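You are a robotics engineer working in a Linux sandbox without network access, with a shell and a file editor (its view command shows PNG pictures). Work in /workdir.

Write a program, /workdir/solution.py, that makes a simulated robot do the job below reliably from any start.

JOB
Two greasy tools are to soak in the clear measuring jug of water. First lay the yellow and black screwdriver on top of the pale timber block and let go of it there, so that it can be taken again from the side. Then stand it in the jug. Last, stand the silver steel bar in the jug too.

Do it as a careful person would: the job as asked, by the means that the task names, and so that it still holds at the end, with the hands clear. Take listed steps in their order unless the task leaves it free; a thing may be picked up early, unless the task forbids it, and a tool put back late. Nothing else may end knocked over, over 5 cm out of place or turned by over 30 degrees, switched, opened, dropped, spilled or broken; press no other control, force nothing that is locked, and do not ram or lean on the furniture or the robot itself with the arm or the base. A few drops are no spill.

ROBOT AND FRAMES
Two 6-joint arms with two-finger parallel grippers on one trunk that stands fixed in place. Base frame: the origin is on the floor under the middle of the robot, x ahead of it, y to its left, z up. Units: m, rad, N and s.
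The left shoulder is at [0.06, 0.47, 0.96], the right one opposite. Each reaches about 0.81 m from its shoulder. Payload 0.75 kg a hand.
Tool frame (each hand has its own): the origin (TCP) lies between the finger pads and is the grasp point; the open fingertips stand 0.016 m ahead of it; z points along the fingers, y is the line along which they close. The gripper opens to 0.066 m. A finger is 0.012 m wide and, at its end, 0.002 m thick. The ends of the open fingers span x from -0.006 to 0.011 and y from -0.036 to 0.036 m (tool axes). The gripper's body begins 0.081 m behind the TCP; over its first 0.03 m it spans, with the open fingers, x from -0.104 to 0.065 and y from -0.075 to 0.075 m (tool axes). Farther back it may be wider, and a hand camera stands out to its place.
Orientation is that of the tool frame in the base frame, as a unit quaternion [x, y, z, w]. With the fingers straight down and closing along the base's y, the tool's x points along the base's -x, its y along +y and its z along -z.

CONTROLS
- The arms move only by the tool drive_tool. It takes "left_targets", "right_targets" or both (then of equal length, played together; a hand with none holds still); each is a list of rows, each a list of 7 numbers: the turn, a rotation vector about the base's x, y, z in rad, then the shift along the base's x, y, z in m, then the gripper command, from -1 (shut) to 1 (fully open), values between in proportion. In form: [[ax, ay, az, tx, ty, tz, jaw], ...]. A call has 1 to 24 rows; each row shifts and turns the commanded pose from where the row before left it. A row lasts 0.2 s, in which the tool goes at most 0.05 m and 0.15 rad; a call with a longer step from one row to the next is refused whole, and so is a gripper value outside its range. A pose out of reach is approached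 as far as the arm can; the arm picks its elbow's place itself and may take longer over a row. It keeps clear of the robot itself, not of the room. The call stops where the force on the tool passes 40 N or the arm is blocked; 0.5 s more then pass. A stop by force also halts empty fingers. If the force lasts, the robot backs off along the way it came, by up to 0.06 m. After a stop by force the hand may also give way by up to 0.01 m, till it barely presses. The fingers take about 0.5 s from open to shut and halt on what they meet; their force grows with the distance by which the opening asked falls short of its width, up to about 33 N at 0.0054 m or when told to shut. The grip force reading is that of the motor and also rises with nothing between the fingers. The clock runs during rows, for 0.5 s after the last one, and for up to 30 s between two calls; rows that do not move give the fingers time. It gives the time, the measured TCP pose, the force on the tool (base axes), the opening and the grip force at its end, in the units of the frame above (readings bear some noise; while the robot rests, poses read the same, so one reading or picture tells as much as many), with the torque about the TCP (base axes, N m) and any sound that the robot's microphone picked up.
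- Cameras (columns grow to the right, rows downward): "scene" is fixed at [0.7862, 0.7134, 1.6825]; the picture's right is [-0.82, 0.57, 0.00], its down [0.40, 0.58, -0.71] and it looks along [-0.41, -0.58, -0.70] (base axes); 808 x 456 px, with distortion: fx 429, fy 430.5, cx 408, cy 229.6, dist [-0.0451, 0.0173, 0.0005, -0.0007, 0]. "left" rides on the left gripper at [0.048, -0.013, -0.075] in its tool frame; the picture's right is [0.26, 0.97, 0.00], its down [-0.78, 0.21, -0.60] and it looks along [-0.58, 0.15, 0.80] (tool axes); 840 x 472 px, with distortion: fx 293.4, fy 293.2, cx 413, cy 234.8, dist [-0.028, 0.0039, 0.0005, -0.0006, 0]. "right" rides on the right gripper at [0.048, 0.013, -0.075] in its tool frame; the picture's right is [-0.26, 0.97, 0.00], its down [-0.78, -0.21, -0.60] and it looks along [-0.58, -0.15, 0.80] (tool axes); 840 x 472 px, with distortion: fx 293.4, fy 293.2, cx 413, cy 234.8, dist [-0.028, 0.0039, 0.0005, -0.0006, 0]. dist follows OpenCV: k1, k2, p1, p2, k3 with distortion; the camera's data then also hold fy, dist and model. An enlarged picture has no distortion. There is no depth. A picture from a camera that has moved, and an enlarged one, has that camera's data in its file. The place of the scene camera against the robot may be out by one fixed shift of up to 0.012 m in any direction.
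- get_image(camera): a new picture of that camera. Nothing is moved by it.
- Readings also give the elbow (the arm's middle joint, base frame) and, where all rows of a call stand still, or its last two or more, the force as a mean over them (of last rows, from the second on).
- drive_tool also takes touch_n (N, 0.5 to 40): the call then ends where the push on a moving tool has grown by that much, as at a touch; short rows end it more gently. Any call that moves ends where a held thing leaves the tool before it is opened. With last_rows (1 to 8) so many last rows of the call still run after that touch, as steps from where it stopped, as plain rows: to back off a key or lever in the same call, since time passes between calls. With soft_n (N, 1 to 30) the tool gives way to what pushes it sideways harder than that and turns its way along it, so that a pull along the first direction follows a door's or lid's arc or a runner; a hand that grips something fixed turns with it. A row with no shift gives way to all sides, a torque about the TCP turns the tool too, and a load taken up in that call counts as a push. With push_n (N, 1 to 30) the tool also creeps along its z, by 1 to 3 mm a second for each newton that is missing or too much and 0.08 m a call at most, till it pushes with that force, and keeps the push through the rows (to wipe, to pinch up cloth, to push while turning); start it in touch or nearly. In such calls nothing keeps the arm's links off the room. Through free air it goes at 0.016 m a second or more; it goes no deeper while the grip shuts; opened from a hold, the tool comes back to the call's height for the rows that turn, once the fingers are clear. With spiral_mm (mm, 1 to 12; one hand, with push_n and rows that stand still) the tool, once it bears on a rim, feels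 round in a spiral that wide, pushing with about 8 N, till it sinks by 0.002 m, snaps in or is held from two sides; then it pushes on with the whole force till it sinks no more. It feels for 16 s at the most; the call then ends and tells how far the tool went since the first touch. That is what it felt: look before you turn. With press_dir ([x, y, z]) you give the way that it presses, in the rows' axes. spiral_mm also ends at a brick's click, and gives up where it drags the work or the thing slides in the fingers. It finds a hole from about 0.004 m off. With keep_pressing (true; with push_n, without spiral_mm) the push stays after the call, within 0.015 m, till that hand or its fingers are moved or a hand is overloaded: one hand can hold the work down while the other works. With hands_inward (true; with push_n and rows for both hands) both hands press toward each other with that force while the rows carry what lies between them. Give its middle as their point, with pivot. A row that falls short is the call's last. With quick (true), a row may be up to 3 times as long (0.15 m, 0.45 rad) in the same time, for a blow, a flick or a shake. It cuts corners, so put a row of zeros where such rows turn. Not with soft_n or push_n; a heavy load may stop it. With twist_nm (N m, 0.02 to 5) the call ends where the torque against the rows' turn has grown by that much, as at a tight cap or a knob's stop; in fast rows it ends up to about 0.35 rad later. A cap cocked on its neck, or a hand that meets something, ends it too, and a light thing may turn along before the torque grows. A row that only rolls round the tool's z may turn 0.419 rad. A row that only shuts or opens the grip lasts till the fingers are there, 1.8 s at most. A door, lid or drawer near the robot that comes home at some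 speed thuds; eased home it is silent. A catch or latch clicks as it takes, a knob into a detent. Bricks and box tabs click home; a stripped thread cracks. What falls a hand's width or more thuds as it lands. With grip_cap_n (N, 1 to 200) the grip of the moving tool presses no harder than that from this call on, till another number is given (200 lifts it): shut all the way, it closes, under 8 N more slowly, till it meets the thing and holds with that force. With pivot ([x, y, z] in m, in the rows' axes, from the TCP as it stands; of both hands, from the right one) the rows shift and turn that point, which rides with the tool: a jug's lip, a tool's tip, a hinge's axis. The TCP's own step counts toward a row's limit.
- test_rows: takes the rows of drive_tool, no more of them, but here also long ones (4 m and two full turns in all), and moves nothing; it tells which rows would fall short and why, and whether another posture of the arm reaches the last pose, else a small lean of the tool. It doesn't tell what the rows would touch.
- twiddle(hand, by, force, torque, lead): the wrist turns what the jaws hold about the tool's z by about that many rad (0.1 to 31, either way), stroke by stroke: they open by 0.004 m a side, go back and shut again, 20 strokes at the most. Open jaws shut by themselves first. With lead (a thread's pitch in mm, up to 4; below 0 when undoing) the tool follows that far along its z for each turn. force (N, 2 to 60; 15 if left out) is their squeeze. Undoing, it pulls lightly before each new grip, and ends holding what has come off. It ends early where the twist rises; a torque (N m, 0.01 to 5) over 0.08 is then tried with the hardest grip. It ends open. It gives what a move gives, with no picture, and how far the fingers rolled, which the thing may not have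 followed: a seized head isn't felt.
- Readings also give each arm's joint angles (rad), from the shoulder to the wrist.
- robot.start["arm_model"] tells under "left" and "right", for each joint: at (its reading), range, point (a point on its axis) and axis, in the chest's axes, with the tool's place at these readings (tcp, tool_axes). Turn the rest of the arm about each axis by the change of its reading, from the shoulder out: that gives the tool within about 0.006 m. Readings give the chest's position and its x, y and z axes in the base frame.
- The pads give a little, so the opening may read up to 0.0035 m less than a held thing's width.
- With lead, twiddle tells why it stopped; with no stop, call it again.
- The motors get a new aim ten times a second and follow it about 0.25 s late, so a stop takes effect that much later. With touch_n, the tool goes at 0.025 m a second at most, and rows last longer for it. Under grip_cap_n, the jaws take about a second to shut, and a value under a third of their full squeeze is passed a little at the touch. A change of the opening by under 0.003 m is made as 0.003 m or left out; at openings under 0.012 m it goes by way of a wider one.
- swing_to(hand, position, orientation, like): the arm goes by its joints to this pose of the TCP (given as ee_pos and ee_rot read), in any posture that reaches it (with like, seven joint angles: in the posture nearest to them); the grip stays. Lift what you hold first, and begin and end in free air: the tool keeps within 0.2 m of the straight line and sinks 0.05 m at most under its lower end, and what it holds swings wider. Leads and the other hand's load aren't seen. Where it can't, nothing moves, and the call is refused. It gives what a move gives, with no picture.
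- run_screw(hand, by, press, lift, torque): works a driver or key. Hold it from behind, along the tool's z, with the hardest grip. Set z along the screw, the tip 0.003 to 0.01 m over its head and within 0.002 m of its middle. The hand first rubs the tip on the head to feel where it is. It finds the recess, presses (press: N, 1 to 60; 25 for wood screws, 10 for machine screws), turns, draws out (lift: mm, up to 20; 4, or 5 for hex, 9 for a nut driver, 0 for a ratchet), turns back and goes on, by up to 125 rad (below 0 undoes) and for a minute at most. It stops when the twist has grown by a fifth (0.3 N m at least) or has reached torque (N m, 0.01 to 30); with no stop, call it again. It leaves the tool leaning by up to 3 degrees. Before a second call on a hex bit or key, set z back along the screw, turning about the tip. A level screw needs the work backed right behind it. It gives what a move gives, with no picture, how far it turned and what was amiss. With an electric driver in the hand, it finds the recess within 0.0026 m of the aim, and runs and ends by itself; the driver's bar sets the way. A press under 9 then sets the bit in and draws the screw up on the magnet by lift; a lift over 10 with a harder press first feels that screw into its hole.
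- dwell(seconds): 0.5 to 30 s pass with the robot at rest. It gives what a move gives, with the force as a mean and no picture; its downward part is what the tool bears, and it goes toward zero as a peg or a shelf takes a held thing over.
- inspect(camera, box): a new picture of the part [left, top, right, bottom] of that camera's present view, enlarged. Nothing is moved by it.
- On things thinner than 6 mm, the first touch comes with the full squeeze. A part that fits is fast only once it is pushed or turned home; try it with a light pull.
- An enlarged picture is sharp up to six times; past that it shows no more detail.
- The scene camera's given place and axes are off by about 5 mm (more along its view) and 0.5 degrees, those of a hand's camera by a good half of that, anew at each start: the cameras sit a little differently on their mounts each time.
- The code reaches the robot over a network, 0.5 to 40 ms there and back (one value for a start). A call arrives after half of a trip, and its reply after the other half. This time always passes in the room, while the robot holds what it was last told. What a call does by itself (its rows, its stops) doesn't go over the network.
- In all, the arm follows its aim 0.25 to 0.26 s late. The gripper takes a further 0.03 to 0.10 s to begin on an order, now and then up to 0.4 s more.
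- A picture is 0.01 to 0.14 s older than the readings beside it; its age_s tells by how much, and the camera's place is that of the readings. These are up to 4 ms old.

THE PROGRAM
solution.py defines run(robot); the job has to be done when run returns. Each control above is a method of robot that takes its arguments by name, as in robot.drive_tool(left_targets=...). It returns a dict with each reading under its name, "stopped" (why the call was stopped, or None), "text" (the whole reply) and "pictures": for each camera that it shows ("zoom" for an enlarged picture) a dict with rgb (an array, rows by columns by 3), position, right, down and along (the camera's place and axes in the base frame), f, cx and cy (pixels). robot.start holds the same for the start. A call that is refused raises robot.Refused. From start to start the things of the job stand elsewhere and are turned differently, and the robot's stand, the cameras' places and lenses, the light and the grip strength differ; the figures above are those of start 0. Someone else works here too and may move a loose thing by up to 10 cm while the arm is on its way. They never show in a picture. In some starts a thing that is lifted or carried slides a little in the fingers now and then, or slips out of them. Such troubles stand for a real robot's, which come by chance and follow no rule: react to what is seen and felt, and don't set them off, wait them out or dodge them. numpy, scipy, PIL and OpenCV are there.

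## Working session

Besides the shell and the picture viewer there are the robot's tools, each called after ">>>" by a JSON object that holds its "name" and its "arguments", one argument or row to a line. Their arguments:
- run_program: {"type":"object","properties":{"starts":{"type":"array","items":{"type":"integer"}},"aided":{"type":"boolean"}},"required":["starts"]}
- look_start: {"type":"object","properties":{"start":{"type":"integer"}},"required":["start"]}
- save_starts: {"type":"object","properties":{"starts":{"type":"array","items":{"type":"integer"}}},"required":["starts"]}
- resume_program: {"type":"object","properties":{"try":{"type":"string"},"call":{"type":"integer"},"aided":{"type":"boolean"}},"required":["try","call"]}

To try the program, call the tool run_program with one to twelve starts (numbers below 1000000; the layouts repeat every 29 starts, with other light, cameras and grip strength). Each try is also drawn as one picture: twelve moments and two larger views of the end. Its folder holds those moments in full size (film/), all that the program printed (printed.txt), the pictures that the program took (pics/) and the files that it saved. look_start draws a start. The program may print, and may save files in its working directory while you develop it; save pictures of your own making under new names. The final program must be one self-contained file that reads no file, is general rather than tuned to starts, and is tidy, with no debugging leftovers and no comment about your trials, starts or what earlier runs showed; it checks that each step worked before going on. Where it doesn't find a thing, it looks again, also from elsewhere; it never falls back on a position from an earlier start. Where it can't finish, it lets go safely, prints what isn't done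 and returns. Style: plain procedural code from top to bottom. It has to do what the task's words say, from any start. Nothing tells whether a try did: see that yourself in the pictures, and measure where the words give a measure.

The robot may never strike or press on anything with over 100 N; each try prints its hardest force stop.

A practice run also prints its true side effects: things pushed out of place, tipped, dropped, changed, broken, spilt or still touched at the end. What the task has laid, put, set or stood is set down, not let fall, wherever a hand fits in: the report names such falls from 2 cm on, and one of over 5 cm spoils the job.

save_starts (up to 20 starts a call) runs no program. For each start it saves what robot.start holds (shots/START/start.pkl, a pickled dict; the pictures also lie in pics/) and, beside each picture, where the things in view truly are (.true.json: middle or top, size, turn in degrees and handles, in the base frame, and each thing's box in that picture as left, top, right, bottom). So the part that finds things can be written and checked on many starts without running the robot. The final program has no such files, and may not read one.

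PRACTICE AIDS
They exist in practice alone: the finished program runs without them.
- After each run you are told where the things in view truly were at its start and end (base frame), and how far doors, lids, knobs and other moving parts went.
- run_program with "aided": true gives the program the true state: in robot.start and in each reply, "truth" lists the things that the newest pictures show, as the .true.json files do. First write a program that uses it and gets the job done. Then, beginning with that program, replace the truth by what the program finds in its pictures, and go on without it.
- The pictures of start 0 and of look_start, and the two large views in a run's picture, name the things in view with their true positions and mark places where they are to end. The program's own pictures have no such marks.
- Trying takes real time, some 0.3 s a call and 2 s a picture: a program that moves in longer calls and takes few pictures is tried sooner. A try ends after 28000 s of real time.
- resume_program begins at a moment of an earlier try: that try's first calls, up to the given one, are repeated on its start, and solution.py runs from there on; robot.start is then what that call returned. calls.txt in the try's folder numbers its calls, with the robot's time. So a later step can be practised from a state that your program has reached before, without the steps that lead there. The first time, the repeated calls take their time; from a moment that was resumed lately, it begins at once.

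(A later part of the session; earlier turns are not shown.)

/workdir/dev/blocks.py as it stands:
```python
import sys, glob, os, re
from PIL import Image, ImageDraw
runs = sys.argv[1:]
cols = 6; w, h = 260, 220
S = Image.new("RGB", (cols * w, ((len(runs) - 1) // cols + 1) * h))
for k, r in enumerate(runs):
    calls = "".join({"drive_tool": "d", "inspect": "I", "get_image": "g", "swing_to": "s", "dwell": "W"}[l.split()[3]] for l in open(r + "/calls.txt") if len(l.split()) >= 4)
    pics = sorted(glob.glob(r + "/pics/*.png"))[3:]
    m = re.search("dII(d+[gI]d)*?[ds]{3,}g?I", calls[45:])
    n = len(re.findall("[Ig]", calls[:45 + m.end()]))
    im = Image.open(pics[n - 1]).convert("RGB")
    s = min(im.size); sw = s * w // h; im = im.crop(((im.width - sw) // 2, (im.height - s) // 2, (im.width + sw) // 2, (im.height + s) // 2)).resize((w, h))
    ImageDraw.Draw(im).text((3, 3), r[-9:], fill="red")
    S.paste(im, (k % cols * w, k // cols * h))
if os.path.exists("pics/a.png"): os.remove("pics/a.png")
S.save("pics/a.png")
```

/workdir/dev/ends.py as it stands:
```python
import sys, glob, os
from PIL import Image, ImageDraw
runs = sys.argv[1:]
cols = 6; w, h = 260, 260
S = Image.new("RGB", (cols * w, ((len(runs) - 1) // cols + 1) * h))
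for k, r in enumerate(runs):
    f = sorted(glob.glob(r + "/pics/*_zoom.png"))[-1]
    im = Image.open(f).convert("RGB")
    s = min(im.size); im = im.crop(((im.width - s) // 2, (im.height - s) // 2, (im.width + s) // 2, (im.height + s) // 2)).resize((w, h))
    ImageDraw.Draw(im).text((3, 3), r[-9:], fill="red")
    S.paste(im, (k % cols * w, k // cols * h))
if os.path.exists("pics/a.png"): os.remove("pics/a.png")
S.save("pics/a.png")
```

>>> {"name": "run_program", "arguments": {
  "starts": [3004,3005,3008,3011,3012,3014,3016,3019,3021,3023,3026,3030]
}}

```text
start 3004: the program ran to its end; ended at 345 s after 160 calls; force stops 0; side effects: none; picture: runs/046_start3004/film.png
truly, at the start (base frame, m): cross screwdriver middle [0.433, 0.217, 0.875], turned -43.0 degrees; small pale timber block middle [0.356, -0.028, 0.92], turned -73.0 degrees; measuring jug middle [0.656, -0.117, 0.932], turned 52.0 degrees; extension bar middle [0.392, -0.293, 0.869], turned 12.0 degrees; conveyor start button middle [0.582, 0.27, 0.929], slid to -0.0 (shut 0.0, open 0.004)
truly, at the end (base frame, m): cross screwdriver middle [0.636, -0.118, 0.951], turned 11.0 degrees; small pale timber block middle [0.356, -0.028, 0.92], turned -73.0 degrees; measuring jug middle [0.656, -0.118, 0.932], turned 52.0 degrees; extension bar middle [0.634, -0.169, 0.935], turned 12.0 degrees; conveyor start button middle [0.582, 0.27, 0.929], slid to -0.0 (shut 0.0, open 0.004)
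truly, parts that move: conveyor start button slides from 0 (shut) to 4 (open) mm: -0 at the start, -0 to -0 on the way, -0 at the end; conveyor stop button slides from 0 (shut) to 4 (open) mm: -0 at the start, -0 to -0 on the way, -0 at the end; jog button slides from 0 (shut) to 4 (open) mm: -0 at the start, -0 to -0 on the way, -0 at the end; counter zero button slides from 0 (shut) to 4 (open) mm: -0 at the start, -0 to -0 on the way, -0 at the end; line main switch turns from 0 (shut) to 90 (open) degrees: 90 at the start, 90 to 90 on the way, 90 at the end; speed dial turns from 0 (shut) to 100 (open) degrees: 50 at the start, 50 to 50 on the way, 50 at the end; conveyor emergency stop slides from 0 (shut) to 8 (open) mm: 0 at the start, 0 to 0 on the way, 0 at the end; loading table right drawer slides from 0 (shut) to 340 (open) mm: 0 at the start, 0 to 0 on the way, 0 at the end
Trying again: the bar is no longer where it was.

start 3005: the program ran to its end; ended at 434 s after 201 calls; force stops 0; side effects: none; picture: runs/046_start3005/film.png
truly, at the start (base frame, m): cross screwdriver middle [0.484, 0.278, 0.875], turned 155.0 degrees; small pale timber block middle [0.439, 0.005, 0.92], turned 2.0 degrees; measuring jug middle [0.688, -0.129, 0.932], turned 125.0 degrees; extension bar middle [0.477, -0.288, 0.869], turned 14.0 degrees; conveyor stop button middle [0.632, 0.128, 0.929], slid to -0.0 (shut 0.0, open 0.004); jog button middle [0.632, 0.086, 0.929], slid to -0.0 (shut 0.0, open 0.004)
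truly, at the end (base frame, m): cross screwdriver middle [0.665, -0.134, 0.961], turned -54.0 degrees; small pale timber block middle [0.439, 0.005, 0.92], turned 2.0 degrees; measuring jug middle [0.688, -0.129, 0.932], turned 125.0 degrees; extension bar middle [0.705, -0.154, 0.939], turned -149.0 degrees
truly, parts that move: conveyor stop button slides from 0 (shut) to 4 (open) mm: -0 at the start, -0 to -0 on the way, -0 at the end; jog button slides from 0 (shut) to 4 (open) mm: -0 at the start, -0 to -0 on the way, -0 at the end; conveyor start button slides from 0 (shut) to 4 (open) mm: -0 at the start, -0 to -0 on the way, -0 at the end; counter zero button slides from 0 (shut) to 4 (open) mm: -0 at the start, -0 to -0 on the way, -0 at the end; line main switch turns from 0 (shut) to 90 (open) degrees: 90 at the start, 90 to 90 on the way, 90 at the end; speed dial turns from 0 (shut) to 100 (open) degrees: 50 at the start, 50 to 50 on the way, 50 at the end; conveyor emergency stop slides from 0 (shut) to 8 (open) mm: 0 at the start, 0 to 0 on the way, 0 at the end; loading table right drawer slides from 0 (shut) to 340 (open) mm: 0 at the start, 0 to 0 on the way, 0 at the end
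Trying again: the screwdriver slipped out of the fingers.
Trying again: the screwdriver slipped out of the fingers.

start 3008: the program ran to its end; ended at 306 s after 147 calls; force stops 0; side effects: none; picture: runs/046_start3008/film.png
truly, at the start (base frame, m): cross screwdriver middle [0.321, 0.347, 0.875], turned 175.0 degrees; small pale timber block middle [0.318, 0.072, 0.92], turned 88.0 degrees; measuring jug middle [0.596, -0.178, 0.932], turned -33.0 degrees; extension bar middle [0.27, -0.285, 0.869], turned -47.0 degrees; conveyor start button middle [0.532, 0.27, 0.929], slid to -0.0 (shut 0.0, open 0.004); conveyor stop button middle [0.532, 0.228, 0.929], slid to -0.0 (shut 0.0, open 0.004); line main switch middle [0.538, 0.092, 0.932], turned to 90.0 degrees (shut 0.0, open 90.0)
truly, at the end (base frame, m): cross screwdriver middle [0.59, -0.176, 0.952], turned 112.0 degrees; small pale timber block middle [0.318, 0.072, 0.92], turned 89.0 degrees; measuring jug middle [0.596, -0.178, 0.932], turned -33.0 degrees; extension bar middle [0.581, -0.153, 0.93], turned -164.0 degrees; conveyor start button middle [0.532, 0.27, 0.929], slid to -0.0 (shut 0.0, open 0.004); syringe plunger middle [0.63, 0.572, 0.876], slid to -0.0 (shut 0.0, open 0.066); conveyor stop button middle [0.532, 0.228, 0.929], slid to -0.0 (shut 0.0, open 0.004)
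truly, parts that move: conveyor start button slides from 0 (shut) to 4 (open) mm: -0 at the start, -0 to -0 on the way, -0 at the end; conveyor stop button slides from 0 (shut) to 4 (open) mm: -0 at the start, -0 to -0 on the way, -0 at the end; line main switch turns from 0 (shut) to 90 (open) degrees: 90 at the start, 90 to 90 on the way, 90 at the end; syringe plunger slides from 0 (shut) to 66 (open) mm: -0 at the start, -0 to -0 on the way, -0 at the end; jog button slides from 0 (shut) to 4 (open) mm: -0 at the start, -0 to -0 on the way, -0 at the end; counter zero button slides from 0 (shut) to 4 (open) mm: -0 at the start, -0 to -0 on the way, -0 at the end; speed dial turns from 0 (shut) to 100 (open) degrees: 50 at the start, 50 to 50 on the way, 50 at the end; conveyor emergency stop slides from 0 (shut) to 8 (open) mm: 0 at the start, 0 to 0 on the way, 0 at the end

start 3011: the program ran to its end; ended at 395 s after 199 calls; force stops 0; side effects: none; picture: runs/046_start3011/film.png
truly, at the start (base frame, m): cross screwdriver middle [0.381, 0.33, 0.875], turned -5.0 degrees; small pale timber block middle [0.343, 0.135, 0.92], turned 101.0 degrees; measuring jug middle [0.589, -0.036, 0.932], turned -156.0 degrees; extension bar middle [0.465, -0.256, 0.869], turned 4.0 degrees; line main switch middle [0.538, 0.142, 0.932], turned to 90.0 degrees (shut 0.0, open 90.0); counter zero button middle [0.532, 0.194, 0.929], slid to -0.0 (shut 0.0, open 0.004); jog button middle [0.532, 0.236, 0.929], slid to -0.0 (shut 0.0, open 0.004); conveyor stop button middle [0.532, 0.278, 0.929], slid to -0.0 (shut 0.0, open 0.004); conveyor start button middle [0.532, 0.32, 0.929], slid to -0.0 (shut 0.0, open 0.004); conveyor emergency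 stop middle [0.63, 0.142, 0.951], slid to 0.0 (shut 0.0, open 0.008); speed dial middle [0.617, 0.21, 0.933], turned to 50.0 degrees (shut 0.0, open 100.0)
truly, at the end (base frame, m): cross screwdriver middle [0.59, -0.029, 0.952], turned -41.0 degrees; small pale timber block middle [0.343, 0.135, 0.92], turned 101.0 degrees; measuring jug middle [0.589, -0.036, 0.932], turned -156.0 degrees; extension bar middle [0.61, -0.043, 0.927], turned 49.0 degrees; conveyor start button middle [0.532, 0.32, 0.929], slid to -0.0 (shut 0.0, open 0.004); conveyor stop button middle [0.532, 0.278, 0.929], slid to -0.0 (shut 0.0, open 0.004); jog button middle [0.532, 0.236, 0.929], slid to -0.0 (shut 0.0, open 0.004)
truly, parts that move: line main switch turns from 0 (shut) to 90 (open) degrees: 90 at the start, 90 to 90 on the way, 90 at the end; counter zero button slides from 0 (shut) to 4 (open) mm: -0 at the start, -0 to -0 on the way, -0 at the end; jog button slides from 0 (shut) to 4 (open) mm: -0 at the start, -0 to -0 on the way, -0 at the end; conveyor stop button slides from 0 (shut) to 4 (open) mm: -0 at the start, -0 to -0 on the way, -0 at the end; conveyor start button slides from 0 (shut) to 4 (open) mm: -0 at the start, -0 to -0 on the way, -0 at the end; conveyor emergency stop slides from 0 (shut) to 8 (open) mm: 0 at the start, 0 to 0 on the way, 0 at the end; speed dial turns from 0 (shut) to 100 (open) degrees: 50 at the start, 50 to 50 on the way, 50 at the end; loading table right drawer slides from 0 (shut) to 340 (open) mm: 0 at the start, 0 to 0 on the way, 0 at the end
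Trying again: the screwdriver slipped out of the fingers.
Trying again: the screwdriver slipped out of the fingers.
Trying again: the screwdriver slipped out of the fingers.

start 3012: the program ran to its end; ended at 381 s after 192 calls; force stops 0; side effects: none; picture: runs/046_start3012/film.png
truly, at the start (base frame, m): cross screwdriver middle [0.418, 0.389, 0.875], turned 48.0 degrees; small pale timber block middle [0.358, 0.105, 0.92], turned -124.0 degrees; measuring jug middle [0.602, -0.009, 0.932], turned 67.0 degrees; extension bar middle [0.4, -0.251, 0.869], turned -158.0 degrees; counter zero button middle [0.582, 0.194, 0.929], slid to -0.0 (shut 0.0, open 0.004); line main switch middle [0.588, 0.142, 0.932], turned to 90.0 degrees (shut 0.0, open 90.0); jog button middle [0.582, 0.236, 0.929], slid to -0.0 (shut 0.0, open 0.004); conveyor stop button middle [0.582, 0.278, 0.929], slid to -0.0 (shut 0.0, open 0.004)
truly, at the end (base frame, m): cross screwdriver middle [0.584, -0.026, 0.951], turned -18.0 degrees; small pale timber block middle [0.358, 0.105, 0.92], turned -124.0 degrees; measuring jug middle [0.602, -0.009, 0.932], turned 67.0 degrees; extension bar middle [0.611, -0.039, 0.929], turned 57.0 degrees; conveyor start button middle [0.582, 0.32, 0.929], slid to -0.0 (shut 0.0, open 0.004); conveyor stop button middle [0.582, 0.278, 0.929], slid to -0.0 (shut 0.0, open 0.004)
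truly, parts that move: counter zero button slides from 0 (shut) to 4 (open) mm: -0 at the start, -0 to -0 on the way, -0 at the end; line main switch turns from 0 (shut) to 90 (open) degrees: 90 at the start, 90 to 90 on the way, 90 at the end; jog button slides from 0 (shut) to 4 (open) mm: -0 at the start, -0 to -0 on the way, -0 at the end; conveyor stop button slides from 0 (shut) to 4 (open) mm: -0 at the start, -0 to -0 on the way, -0 at the end; conveyor start button slides from 0 (shut) to 4 (open) mm: -0 at the start, -0 to -0 on the way, -0 at the end; speed dial turns from 0 (shut) to 100 (open) degrees: 50 at the start, 50 to 50 on the way, 50 at the end; conveyor emergency stop slides from 0 (shut) to 8 (open) mm: 0 at the start, 0 to 0 on the way, 0 at the end; loading table right drawer slides from 0 (shut) to 340 (open) mm: 0 at the start, 0 to 0 on the way, 0 at the end

start 3014: the program ran to its end; ended at 463 s after 206 calls; force stops 0; side effects: none; picture: runs/046_start3014/film.png
truly, at the start (base frame, m): cross screwdriver middle [0.454, 0.338, 0.875], turned -60.0 degrees; small pale timber block middle [0.405, -0.036, 0.92], turned 100.0 degrees; measuring jug middle [0.691, -0.133, 0.932], turned -144.0 degrees; extension bar middle [0.394, -0.319, 0.869], turned -110.0 degrees
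truly, at the end (base frame, m): cross screwdriver middle [0.685, -0.136, 0.953], turned 106.0 degrees; small pale timber block middle [0.404, -0.035, 0.92], turned 100.0 degrees; measuring jug middle [0.691, -0.133, 0.932], turned -144.0 degrees; extension bar middle [0.694, -0.111, 0.928], turned 27.0 degrees
truly, parts that move: conveyor start button slides from 0 (shut) to 4 (open) mm: -0 at the start, -0 to -0 on the way, -0 at the end; conveyor stop button slides from 0 (shut) to 4 (open) mm: -0 at the start, -0 to -0 on the way, -0 at the end; jog button slides from 0 (shut) to 4 (open) mm: -0 at the start, -0 to -0 on the way, -0 at the end; counter zero button slides from 0 (shut) to 4 (open) mm: -0 at the start, -0 to -0 on the way, -0 at the end; line main switch turns from 0 (shut) to 90 (open) degrees: 90 at the start, 90 to 90 on the way, 90 at the end; speed dial turns from 0 (shut) to 100 (open) degrees: 50 at the start, 50 to 50 on the way, 50 at the end; syringe plunger slides from 0 (shut) to 66 (open) mm: -0 at the start, -0 to -0 on the way, -0 at the end; conveyor emergency stop slides from 0 (shut) to 8 (open) mm: 0 at the start, 0 to 0 on the way, 0 at the end
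Trying again: the bar slipped out of the fingers.

start 3016: the program ran to its end; ended at 345 s after 164 calls; force stops 0; side effects: none; picture: runs/046_start3016/film.png
truly, at the start (base frame, m): cross screwdriver middle [0.505, 0.441, 0.875], turned -62.0 degrees; small pale timber block middle [0.353, 0.15, 0.92], turned -97.0 degrees; measuring jug middle [0.54, -0.005, 0.932], turned 74.0 degrees; extension bar middle [0.423, -0.23, 0.869], turned 161.0 degrees; counter zero button middle [0.582, 0.194, 0.929], slid to -0.0 (shut 0.0, open 0.004); line main switch middle [0.588, 0.142, 0.932], turned to 90.0 degrees (shut 0.0, open 90.0); jog button middle [0.582, 0.236, 0.929], slid to -0.0 (shut 0.0, open 0.004); conveyor stop button middle [0.582, 0.278, 0.929], slid to -0.0 (shut 0.0, open 0.004)
truly, at the end (base frame, m): cross screwdriver middle [0.525, -0.034, 0.95], turned 100.0 degrees; small pale timber block middle [0.353, 0.15, 0.92], turned -97.0 degrees; measuring jug middle [0.54, -0.005, 0.932], turned 74.0 degrees; extension bar middle [0.552, 0.001, 0.938], turned -132.0 degrees; conveyor start button middle [0.582, 0.32, 0.929], slid to -0.0 (shut 0.0, open 0.004)
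truly, parts that move: counter zero button slides from 0 (shut) to 4 (open) mm: -0 at the start, -0 to -0 on the way, -0 at the end; line main switch turns from 0 (shut) to 90 (open) degrees: 90 at the start, 90 to 90 on the way, 90 at the end; jog button slides from 0 (shut) to 4 (open) mm: -0 at the start, -0 to -0 on the way, -0 at the end; conveyor stop button slides from 0 (shut) to 4 (open) mm: -0 at the start, -0 to -0 on the way, -0 at the end; conveyor start button slides from 0 (shut) to 4 (open) mm: -0 at the start, -0 to -0 on the way, -0 at the end; loading table right drawer slides from 0 (shut) to 340 (open) mm: 0 at the start, 0 to 0 on the way, 0 at the end; conveyor emergency stop slides from 0 (shut) to 8 (open) mm: 0 at the start, 0 to 0 on the way, 0 at the end; syringe plunger slides from 0 (shut) to 66 (open) mm: -0 at the start, -0 to -0 on the way, -0 at the end
Trying again: the screwdriver is no longer where it was.

start 3019: the program ran to its end; ended at 387 s after 180 calls; force stops 0; side effects: none; picture: runs/046_start3019/film.png
truly, at the start (base frame, m): cross screwdriver middle [0.558, 0.274, 0.875], turned -106.0 degrees; small pale timber block middle [0.373, 0.068, 0.92], turned 68.0 degrees; measuring jug middle [0.597, -0.147, 0.932], turned 38.0 degrees; extension bar middle [0.328, -0.202, 0.869], turned -75.0 degrees
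truly, at the end (base frame, m): cross screwdriver middle [0.578, -0.16, 0.952], turned 36.0 degrees; small pale timber block middle [0.373, 0.068, 0.92], turned 68.0 degrees; measuring jug middle [0.597, -0.147, 0.932], turned 38.0 degrees; extension bar middle [0.594, -0.141, 0.931], turned -41.0 degrees
truly, parts that move: conveyor start button slides from 0 (shut) to 4 (open) mm: -0 at the start, -0 to -0 on the way, -0 at the end; conveyor stop button slides from 0 (shut) to 4 (open) mm: -0 at the start, -0 to -0 on the way, -0 at the end; jog button slides from 0 (shut) to 4 (open) mm: -0 at the start, -0 to -0 on the way, -0 at the end; counter zero button slides from 0 (shut) to 4 (open) mm: -0 at the start, -0 to -0 on the way, -0 at the end; line main switch turns from 0 (shut) to 90 (open) degrees: 90 at the start, 90 to 90 on the way, 90 at the end; loading table right drawer slides from 0 (shut) to 340 (open) mm: 0 at the start, 0 to 0 on the way, 0 at the end; speed dial turns from 0 (shut) to 100 (open) degrees: 50 at the start, 50 to 50 on the way, 50 at the end; conveyor emergency stop slides from 0 (shut) to 8 (open) mm: 0 at the start, 0 to 0 on the way, 0 at the end

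start 3021: the program ran to its end; ended at 325 s after 149 calls; force stops 0; side effects: none; picture: runs/046_start3021/film.png
truly, at the start (base frame, m): cross screwdriver middle [0.42, 0.439, 0.875], turned -24.0 degrees; small pale timber block middle [0.301, 0.043, 0.92], turned -90.0 degrees; measuring jug middle [0.492, -0.018, 0.932], turned 15.0 degrees; extension bar middle [0.276, -0.277, 0.869], turned 164.0 degrees; counter zero button middle [0.532, 0.144, 0.929], slid to -0.0 (shut 0.0, open 0.004); jog button middle [0.532, 0.186, 0.929], slid to -0.0 (shut 0.0, open 0.004); line main switch middle [0.538, 0.092, 0.932], turned to 90.0 degrees (shut 0.0, open 90.0); conveyor stop button middle [0.532, 0.228, 0.929], slid to -0.0 (shut 0.0, open 0.004); conveyor start button middle [0.532, 0.27, 0.929], slid to -0.0 (shut 0.0, open 0.004); speed dial middle [0.617, 0.16, 0.933], turned to 50.0 degrees (shut 0.0, open 100.0); conveyor emergency stop middle [0.63, 0.092, 0.951], slid to 0.0 (shut 0.0, open 0.008)
truly, at the end (base frame, m): cross screwdriver middle [0.462, -0.012, 0.958], turned -41.0 degrees; small pale timber block middle [0.301, 0.043, 0.92], turned -90.0 degrees; measuring jug middle [0.492, -0.018, 0.932], turned 15.0 degrees; extension bar middle [0.484, -0.015, 0.928], turned -61.0 degrees; conveyor start button middle [0.532, 0.27, 0.929], slid to -0.0 (shut 0.0, open 0.004); conveyor stop button middle [0.532, 0.228, 0.929], slid to -0.0 (shut 0.0, open 0.004)
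truly, parts that move: counter zero button slides from 0 (shut) to 4 (open) mm: -0 at the start, -0 to -0 on the way, -0 at the end; jog button slides from 0 (shut) to 4 (open) mm: -0 at the start, -0 to -0 on the way, -0 at the end; line main switch turns from 0 (shut) to 90 (open) degrees: 90 at the start, 90 to 90 on the way, 90 at the end; conveyor stop button slides from 0 (shut) to 4 (open) mm: -0 at the start, -0 to -0 on the way, -0 at the end; conveyor start button slides from 0 (shut) to 4 (open) mm: -0 at the start, -0 to -0 on the way, -0 at the end; speed dial turns from 0 (shut) to 100 (open) degrees: 50 at the start, 50 to 50 on the way, 50 at the end; conveyor emergency stop slides from 0 (shut) to 8 (open) mm: 0 at the start, 0 to 0 on the way, 0 at the end; syringe plunger slides from 0 (shut) to 66 (open) mm: -0 at the start, -0 to -0 on the way, -0 at the end

start 3023: the program ran to its end; ended at 323 s after 150 calls; force stops 0; side effects: none; picture: runs/046_start3023/film.png
truly, at the start (base frame, m): cross screwdriver middle [0.426, 0.346, 0.875], turned 112.0 degrees; small pale timber block middle [0.302, 0.102, 0.92], turned 6.0 degrees; measuring jug middle [0.407, -0.137, 0.932], turned -59.0 degrees; extension bar middle [0.308, -0.294, 0.869], turned -6.0 degrees; jog button middle [0.532, 0.136, 0.929], slid to -0.0 (shut 0.0, open 0.004); counter zero button middle [0.532, 0.094, 0.929], slid to -0.0 (shut 0.0, open 0.004); conveyor stop button middle [0.532, 0.178, 0.929], slid to -0.0 (shut 0.0, open 0.004); line main switch middle [0.538, 0.042, 0.932], turned to 90.0 degrees (shut 0.0, open 90.0); conveyor start button middle [0.532, 0.22, 0.929], slid to -0.0 (shut 0.0, open 0.004); speed dial middle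 [0.617, 0.11, 0.933], turned to 50.0 degrees (shut 0.0, open 100.0); conveyor emergency stop middle [0.63, 0.042, 0.951], slid to 0.0 (shut 0.0, open 0.008)
truly, at the end (base frame, m): cross screwdriver middle [0.402, -0.121, 0.954], turned -167.0 degrees; small pale timber block middle [0.302, 0.102, 0.92], turned 6.0 degrees; measuring jug middle [0.407, -0.137, 0.932], turned -59.0 degrees; extension bar middle [0.411, -0.152, 0.939], turned 153.0 degrees
truly, parts that move: jog button slides from 0 (shut) to 4 (open) mm: -0 at the start, -0 to -0 on the way, -0 at the end; counter zero button slides from 0 (shut) to 4 (open) mm: -0 at the start, -0 to -0 on the way, -0 at the end; conveyor stop button slides from 0 (shut) to 4 (open) mm: -0 at the start, -0 to -0 on the way, -0 at the end; line main switch turns from 0 (shut) to 90 (open) degrees: 90 at the start, 90 to 90 on the way, 90 at the end; conveyor start button slides from 0 (shut) to 4 (open) mm: -0 at the start, -0 to -0 on the way, -0 at the end; speed dial turns from 0 (shut) to 100 (open) degrees: 50 at the start, 50 to 50 on the way, 50 at the end; conveyor emergency stop slides from 0 (shut) to 8 (open) mm: 0 at the start, 0 to 0 on the way, 0 at the end; syringe plunger slides from 0 (shut) to 66 (open) mm: -0 at the start, -0 to -0 on the way, -0 at the end

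start 3026: the program ran to its end; ended at 330 s after 162 calls; force stops 0; side effects: none; picture: runs/046_start3026/film.png
truly, at the start (base frame, m): cross screwdriver middle [0.515, 0.32, 0.875], turned -92.0 degrees; small pale timber block middle [0.338, 0.052, 0.92], turned 95.0 degrees; measuring jug middle [0.564, -0.127, 0.932], turned 6.0 degrees; extension bar middle [0.541, -0.265, 0.869], turned 21.0 degrees; conveyor start button middle [0.582, 0.27, 0.929], slid to -0.0 (shut 0.0, open 0.004); conveyor stop button middle [0.582, 0.228, 0.929], slid to -0.0 (shut 0.0, open 0.004)
truly, at the end (base frame, m): cross screwdriver middle [0.538, -0.103, 0.964], turned -64.0 degrees; small pale timber block middle [0.338, 0.052, 0.92], turned 95.0 degrees; measuring jug middle [0.564, -0.127, 0.932], turned 6.0 degrees; extension bar middle [0.56, -0.155, 0.938], turned 93.0 degrees
truly, parts that move: conveyor start button slides from 0 (shut) to 4 (open) mm: -0 at the start, -0 to -0 on the way, -0 at the end; conveyor stop button slides from 0 (shut) to 4 (open) mm: -0 at the start, -0 to -0 on the way, -0 at the end; jog button slides from 0 (shut) to 4 (open) mm: -0 at the start, -0 to -0 on the way, -0 at the end; counter zero button slides from 0 (shut) to 4 (open) mm: -0 at the start, -0 to -0 on the way, -0 at the end; line main switch turns from 0 (shut) to 90 (open) degrees: 90 at the start, 90 to 90 on the way, 90 at the end; speed dial turns from 0 (shut) to 100 (open) degrees: 50 at the start, 50 to 50 on the way, 50 at the end; loading table right drawer slides from 0 (shut) to 340 (open) mm: 0 at the start, 0 to 0 on the way, 0 at the end; conveyor emergency stop slides from 0 (shut) to 8 (open) mm: 0 at the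 start, 0 to 0 on the way, 0 at the end

start 3030: the program ran to its end; ended at 429 s after 206 calls; force stops 0; side effects: none; picture: runs/046_start3030/film.png
truly, at the start (base frame, m): cross screwdriver middle [0.391, 0.403, 0.875], turned -65.0 degrees; small pale timber block middle [0.355, 0.101, 0.92], turned -176.0 degrees; measuring jug middle [0.583, -0.095, 0.932], turned 29.0 degrees; extension bar middle [0.327, -0.217, 0.869], turned -153.0 degrees; jog button middle [0.532, 0.186, 0.929], slid to -0.0 (shut 0.0, open 0.004); conveyor stop button middle [0.532, 0.228, 0.929], slid to -0.0 (shut 0.0, open 0.004); counter zero button middle [0.532, 0.144, 0.929], slid to -0.0 (shut 0.0, open 0.004); conveyor start button middle [0.532, 0.27, 0.929], slid to -0.0 (shut 0.0, open 0.004); line main switch middle [0.538, 0.092, 0.932], turned to 90.0 degrees (shut 0.0, open 90.0); speed dial middle [0.617, 0.16, 0.933], turned to 50.0 degrees (shut 0.0, open 100.0); conveyor emergency stop middle [0.63, 0.092, 0.951], slid to 0.0 (shut 0.0, open 0.008)
truly, at the end (base frame, m): cross screwdriver middle [0.566, -0.107, 0.952], turned 51.0 degrees; small pale timber block middle [0.355, 0.101, 0.92], turned -176.0 degrees; measuring jug middle [0.583, -0.095, 0.932], turned 29.0 degrees; extension bar middle [0.573, -0.082, 0.931], turned -23.0 degrees; conveyor start button middle [0.532, 0.27, 0.929], slid to -0.0 (shut 0.0, open 0.004); conveyor stop button middle [0.532, 0.228, 0.929], slid to -0.0 (shut 0.0, open 0.004)
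truly, parts that move: jog button slides from 0 (shut) to 4 (open) mm: -0 at the start, -0 to -0 on the way, -0 at the end; conveyor stop button slides from 0 (shut) to 4 (open) mm: -0 at the start, -0 to -0 on the way, -0 at the end; counter zero button slides from 0 (shut) to 4 (open) mm: -0 at the start, -0 to -0 on the way, -0 at the end; conveyor start button slides from 0 (shut) to 4 (open) mm: -0 at the start, -0 to -0 on the way, -0 at the end; line main switch turns from 0 (shut) to 90 (open) degrees: 90 at the start, 90 to 90 on the way, 90 at the end; speed dial turns from 0 (shut) to 100 (open) degrees: 50 at the start, 50 to 50 on the way, 50 at the end; conveyor emergency stop slides from 0 (shut) to 8 (open) mm: 0 at the start, 0 to 0 on the way, 0 at the end; syringe plunger slides from 0 (shut) to 66 (open) mm: -0 at the start, -0 to -0 on the way, -0 at the end
Trying again: the bar slipped out of the fingers.
```

```bash
cd /workdir && python dev/ends.py runs/046_* runs/044_* && cp pics/a.png pics/ends046.png && python dev/blocks.py runs/046_* runs/044_* && cp pics/a.png pics/blocks046.png; cmp solution.py runs/046_start3004/solution.py && echo same; grep -nE "open\(|DEBUG|note\(|report\(|truth|pickle" solution.py; cat runs/04[46]_*/printed.txt | sort | uniq -c
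```

```text
same
      1 Trying again: the bar is no longer where it was.
      2 Trying again: the bar slipped out of the fingers.
      1 Trying again: the screwdriver is no longer where it was.
      5 Trying again: the screwdriver slipped out of the fingers.
```

View /workdir/pics/ends046.png

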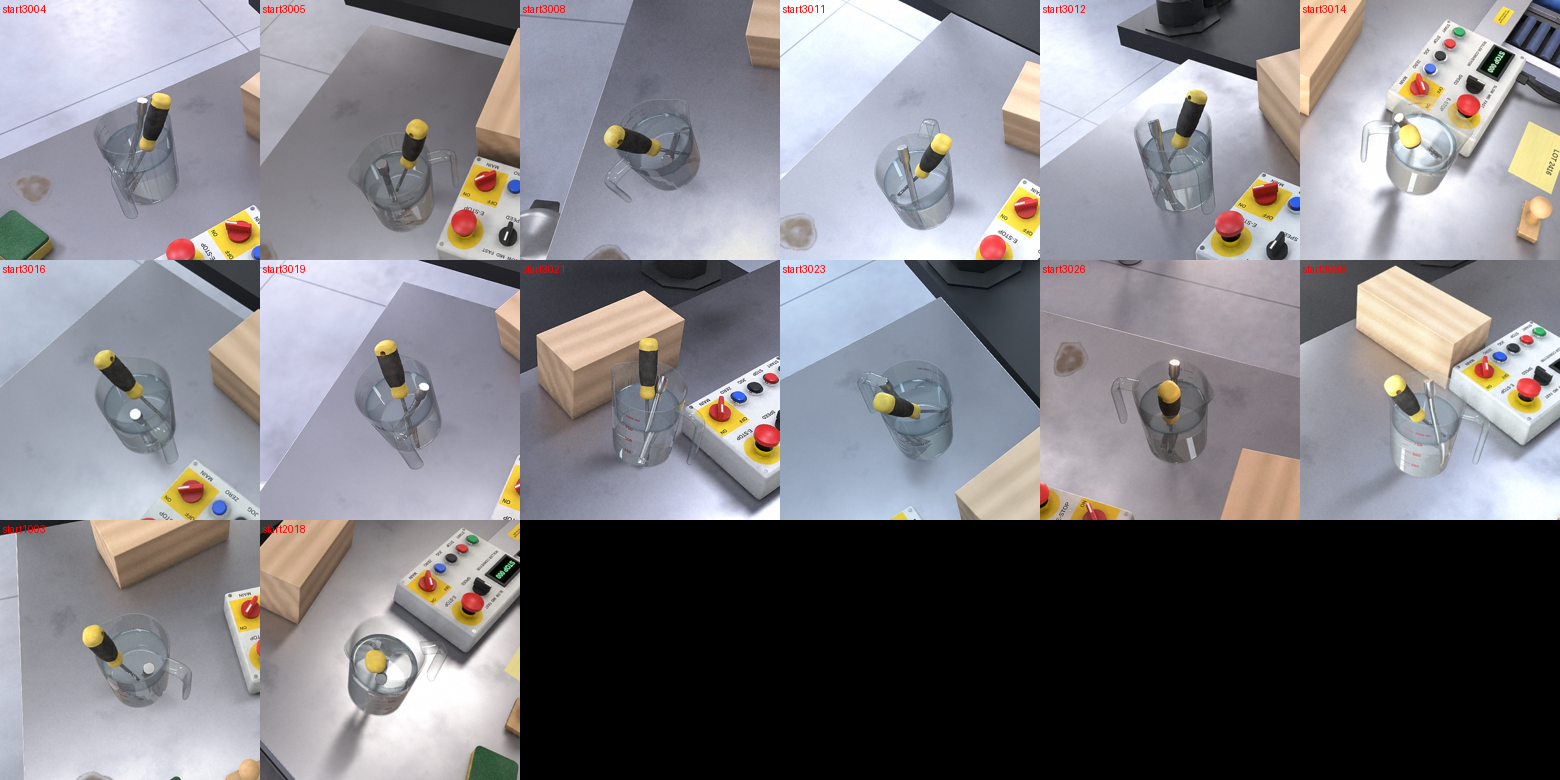

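View /workdir/pics/blocks046.png

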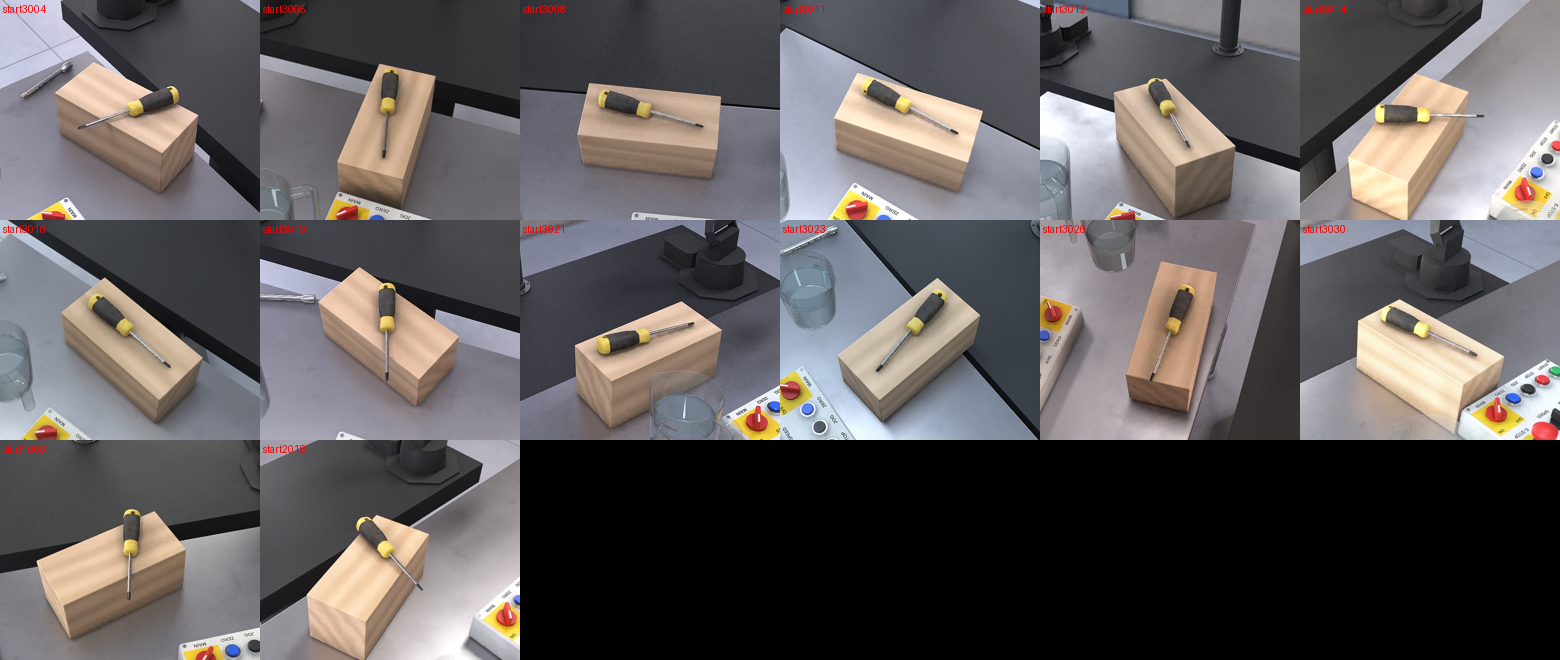

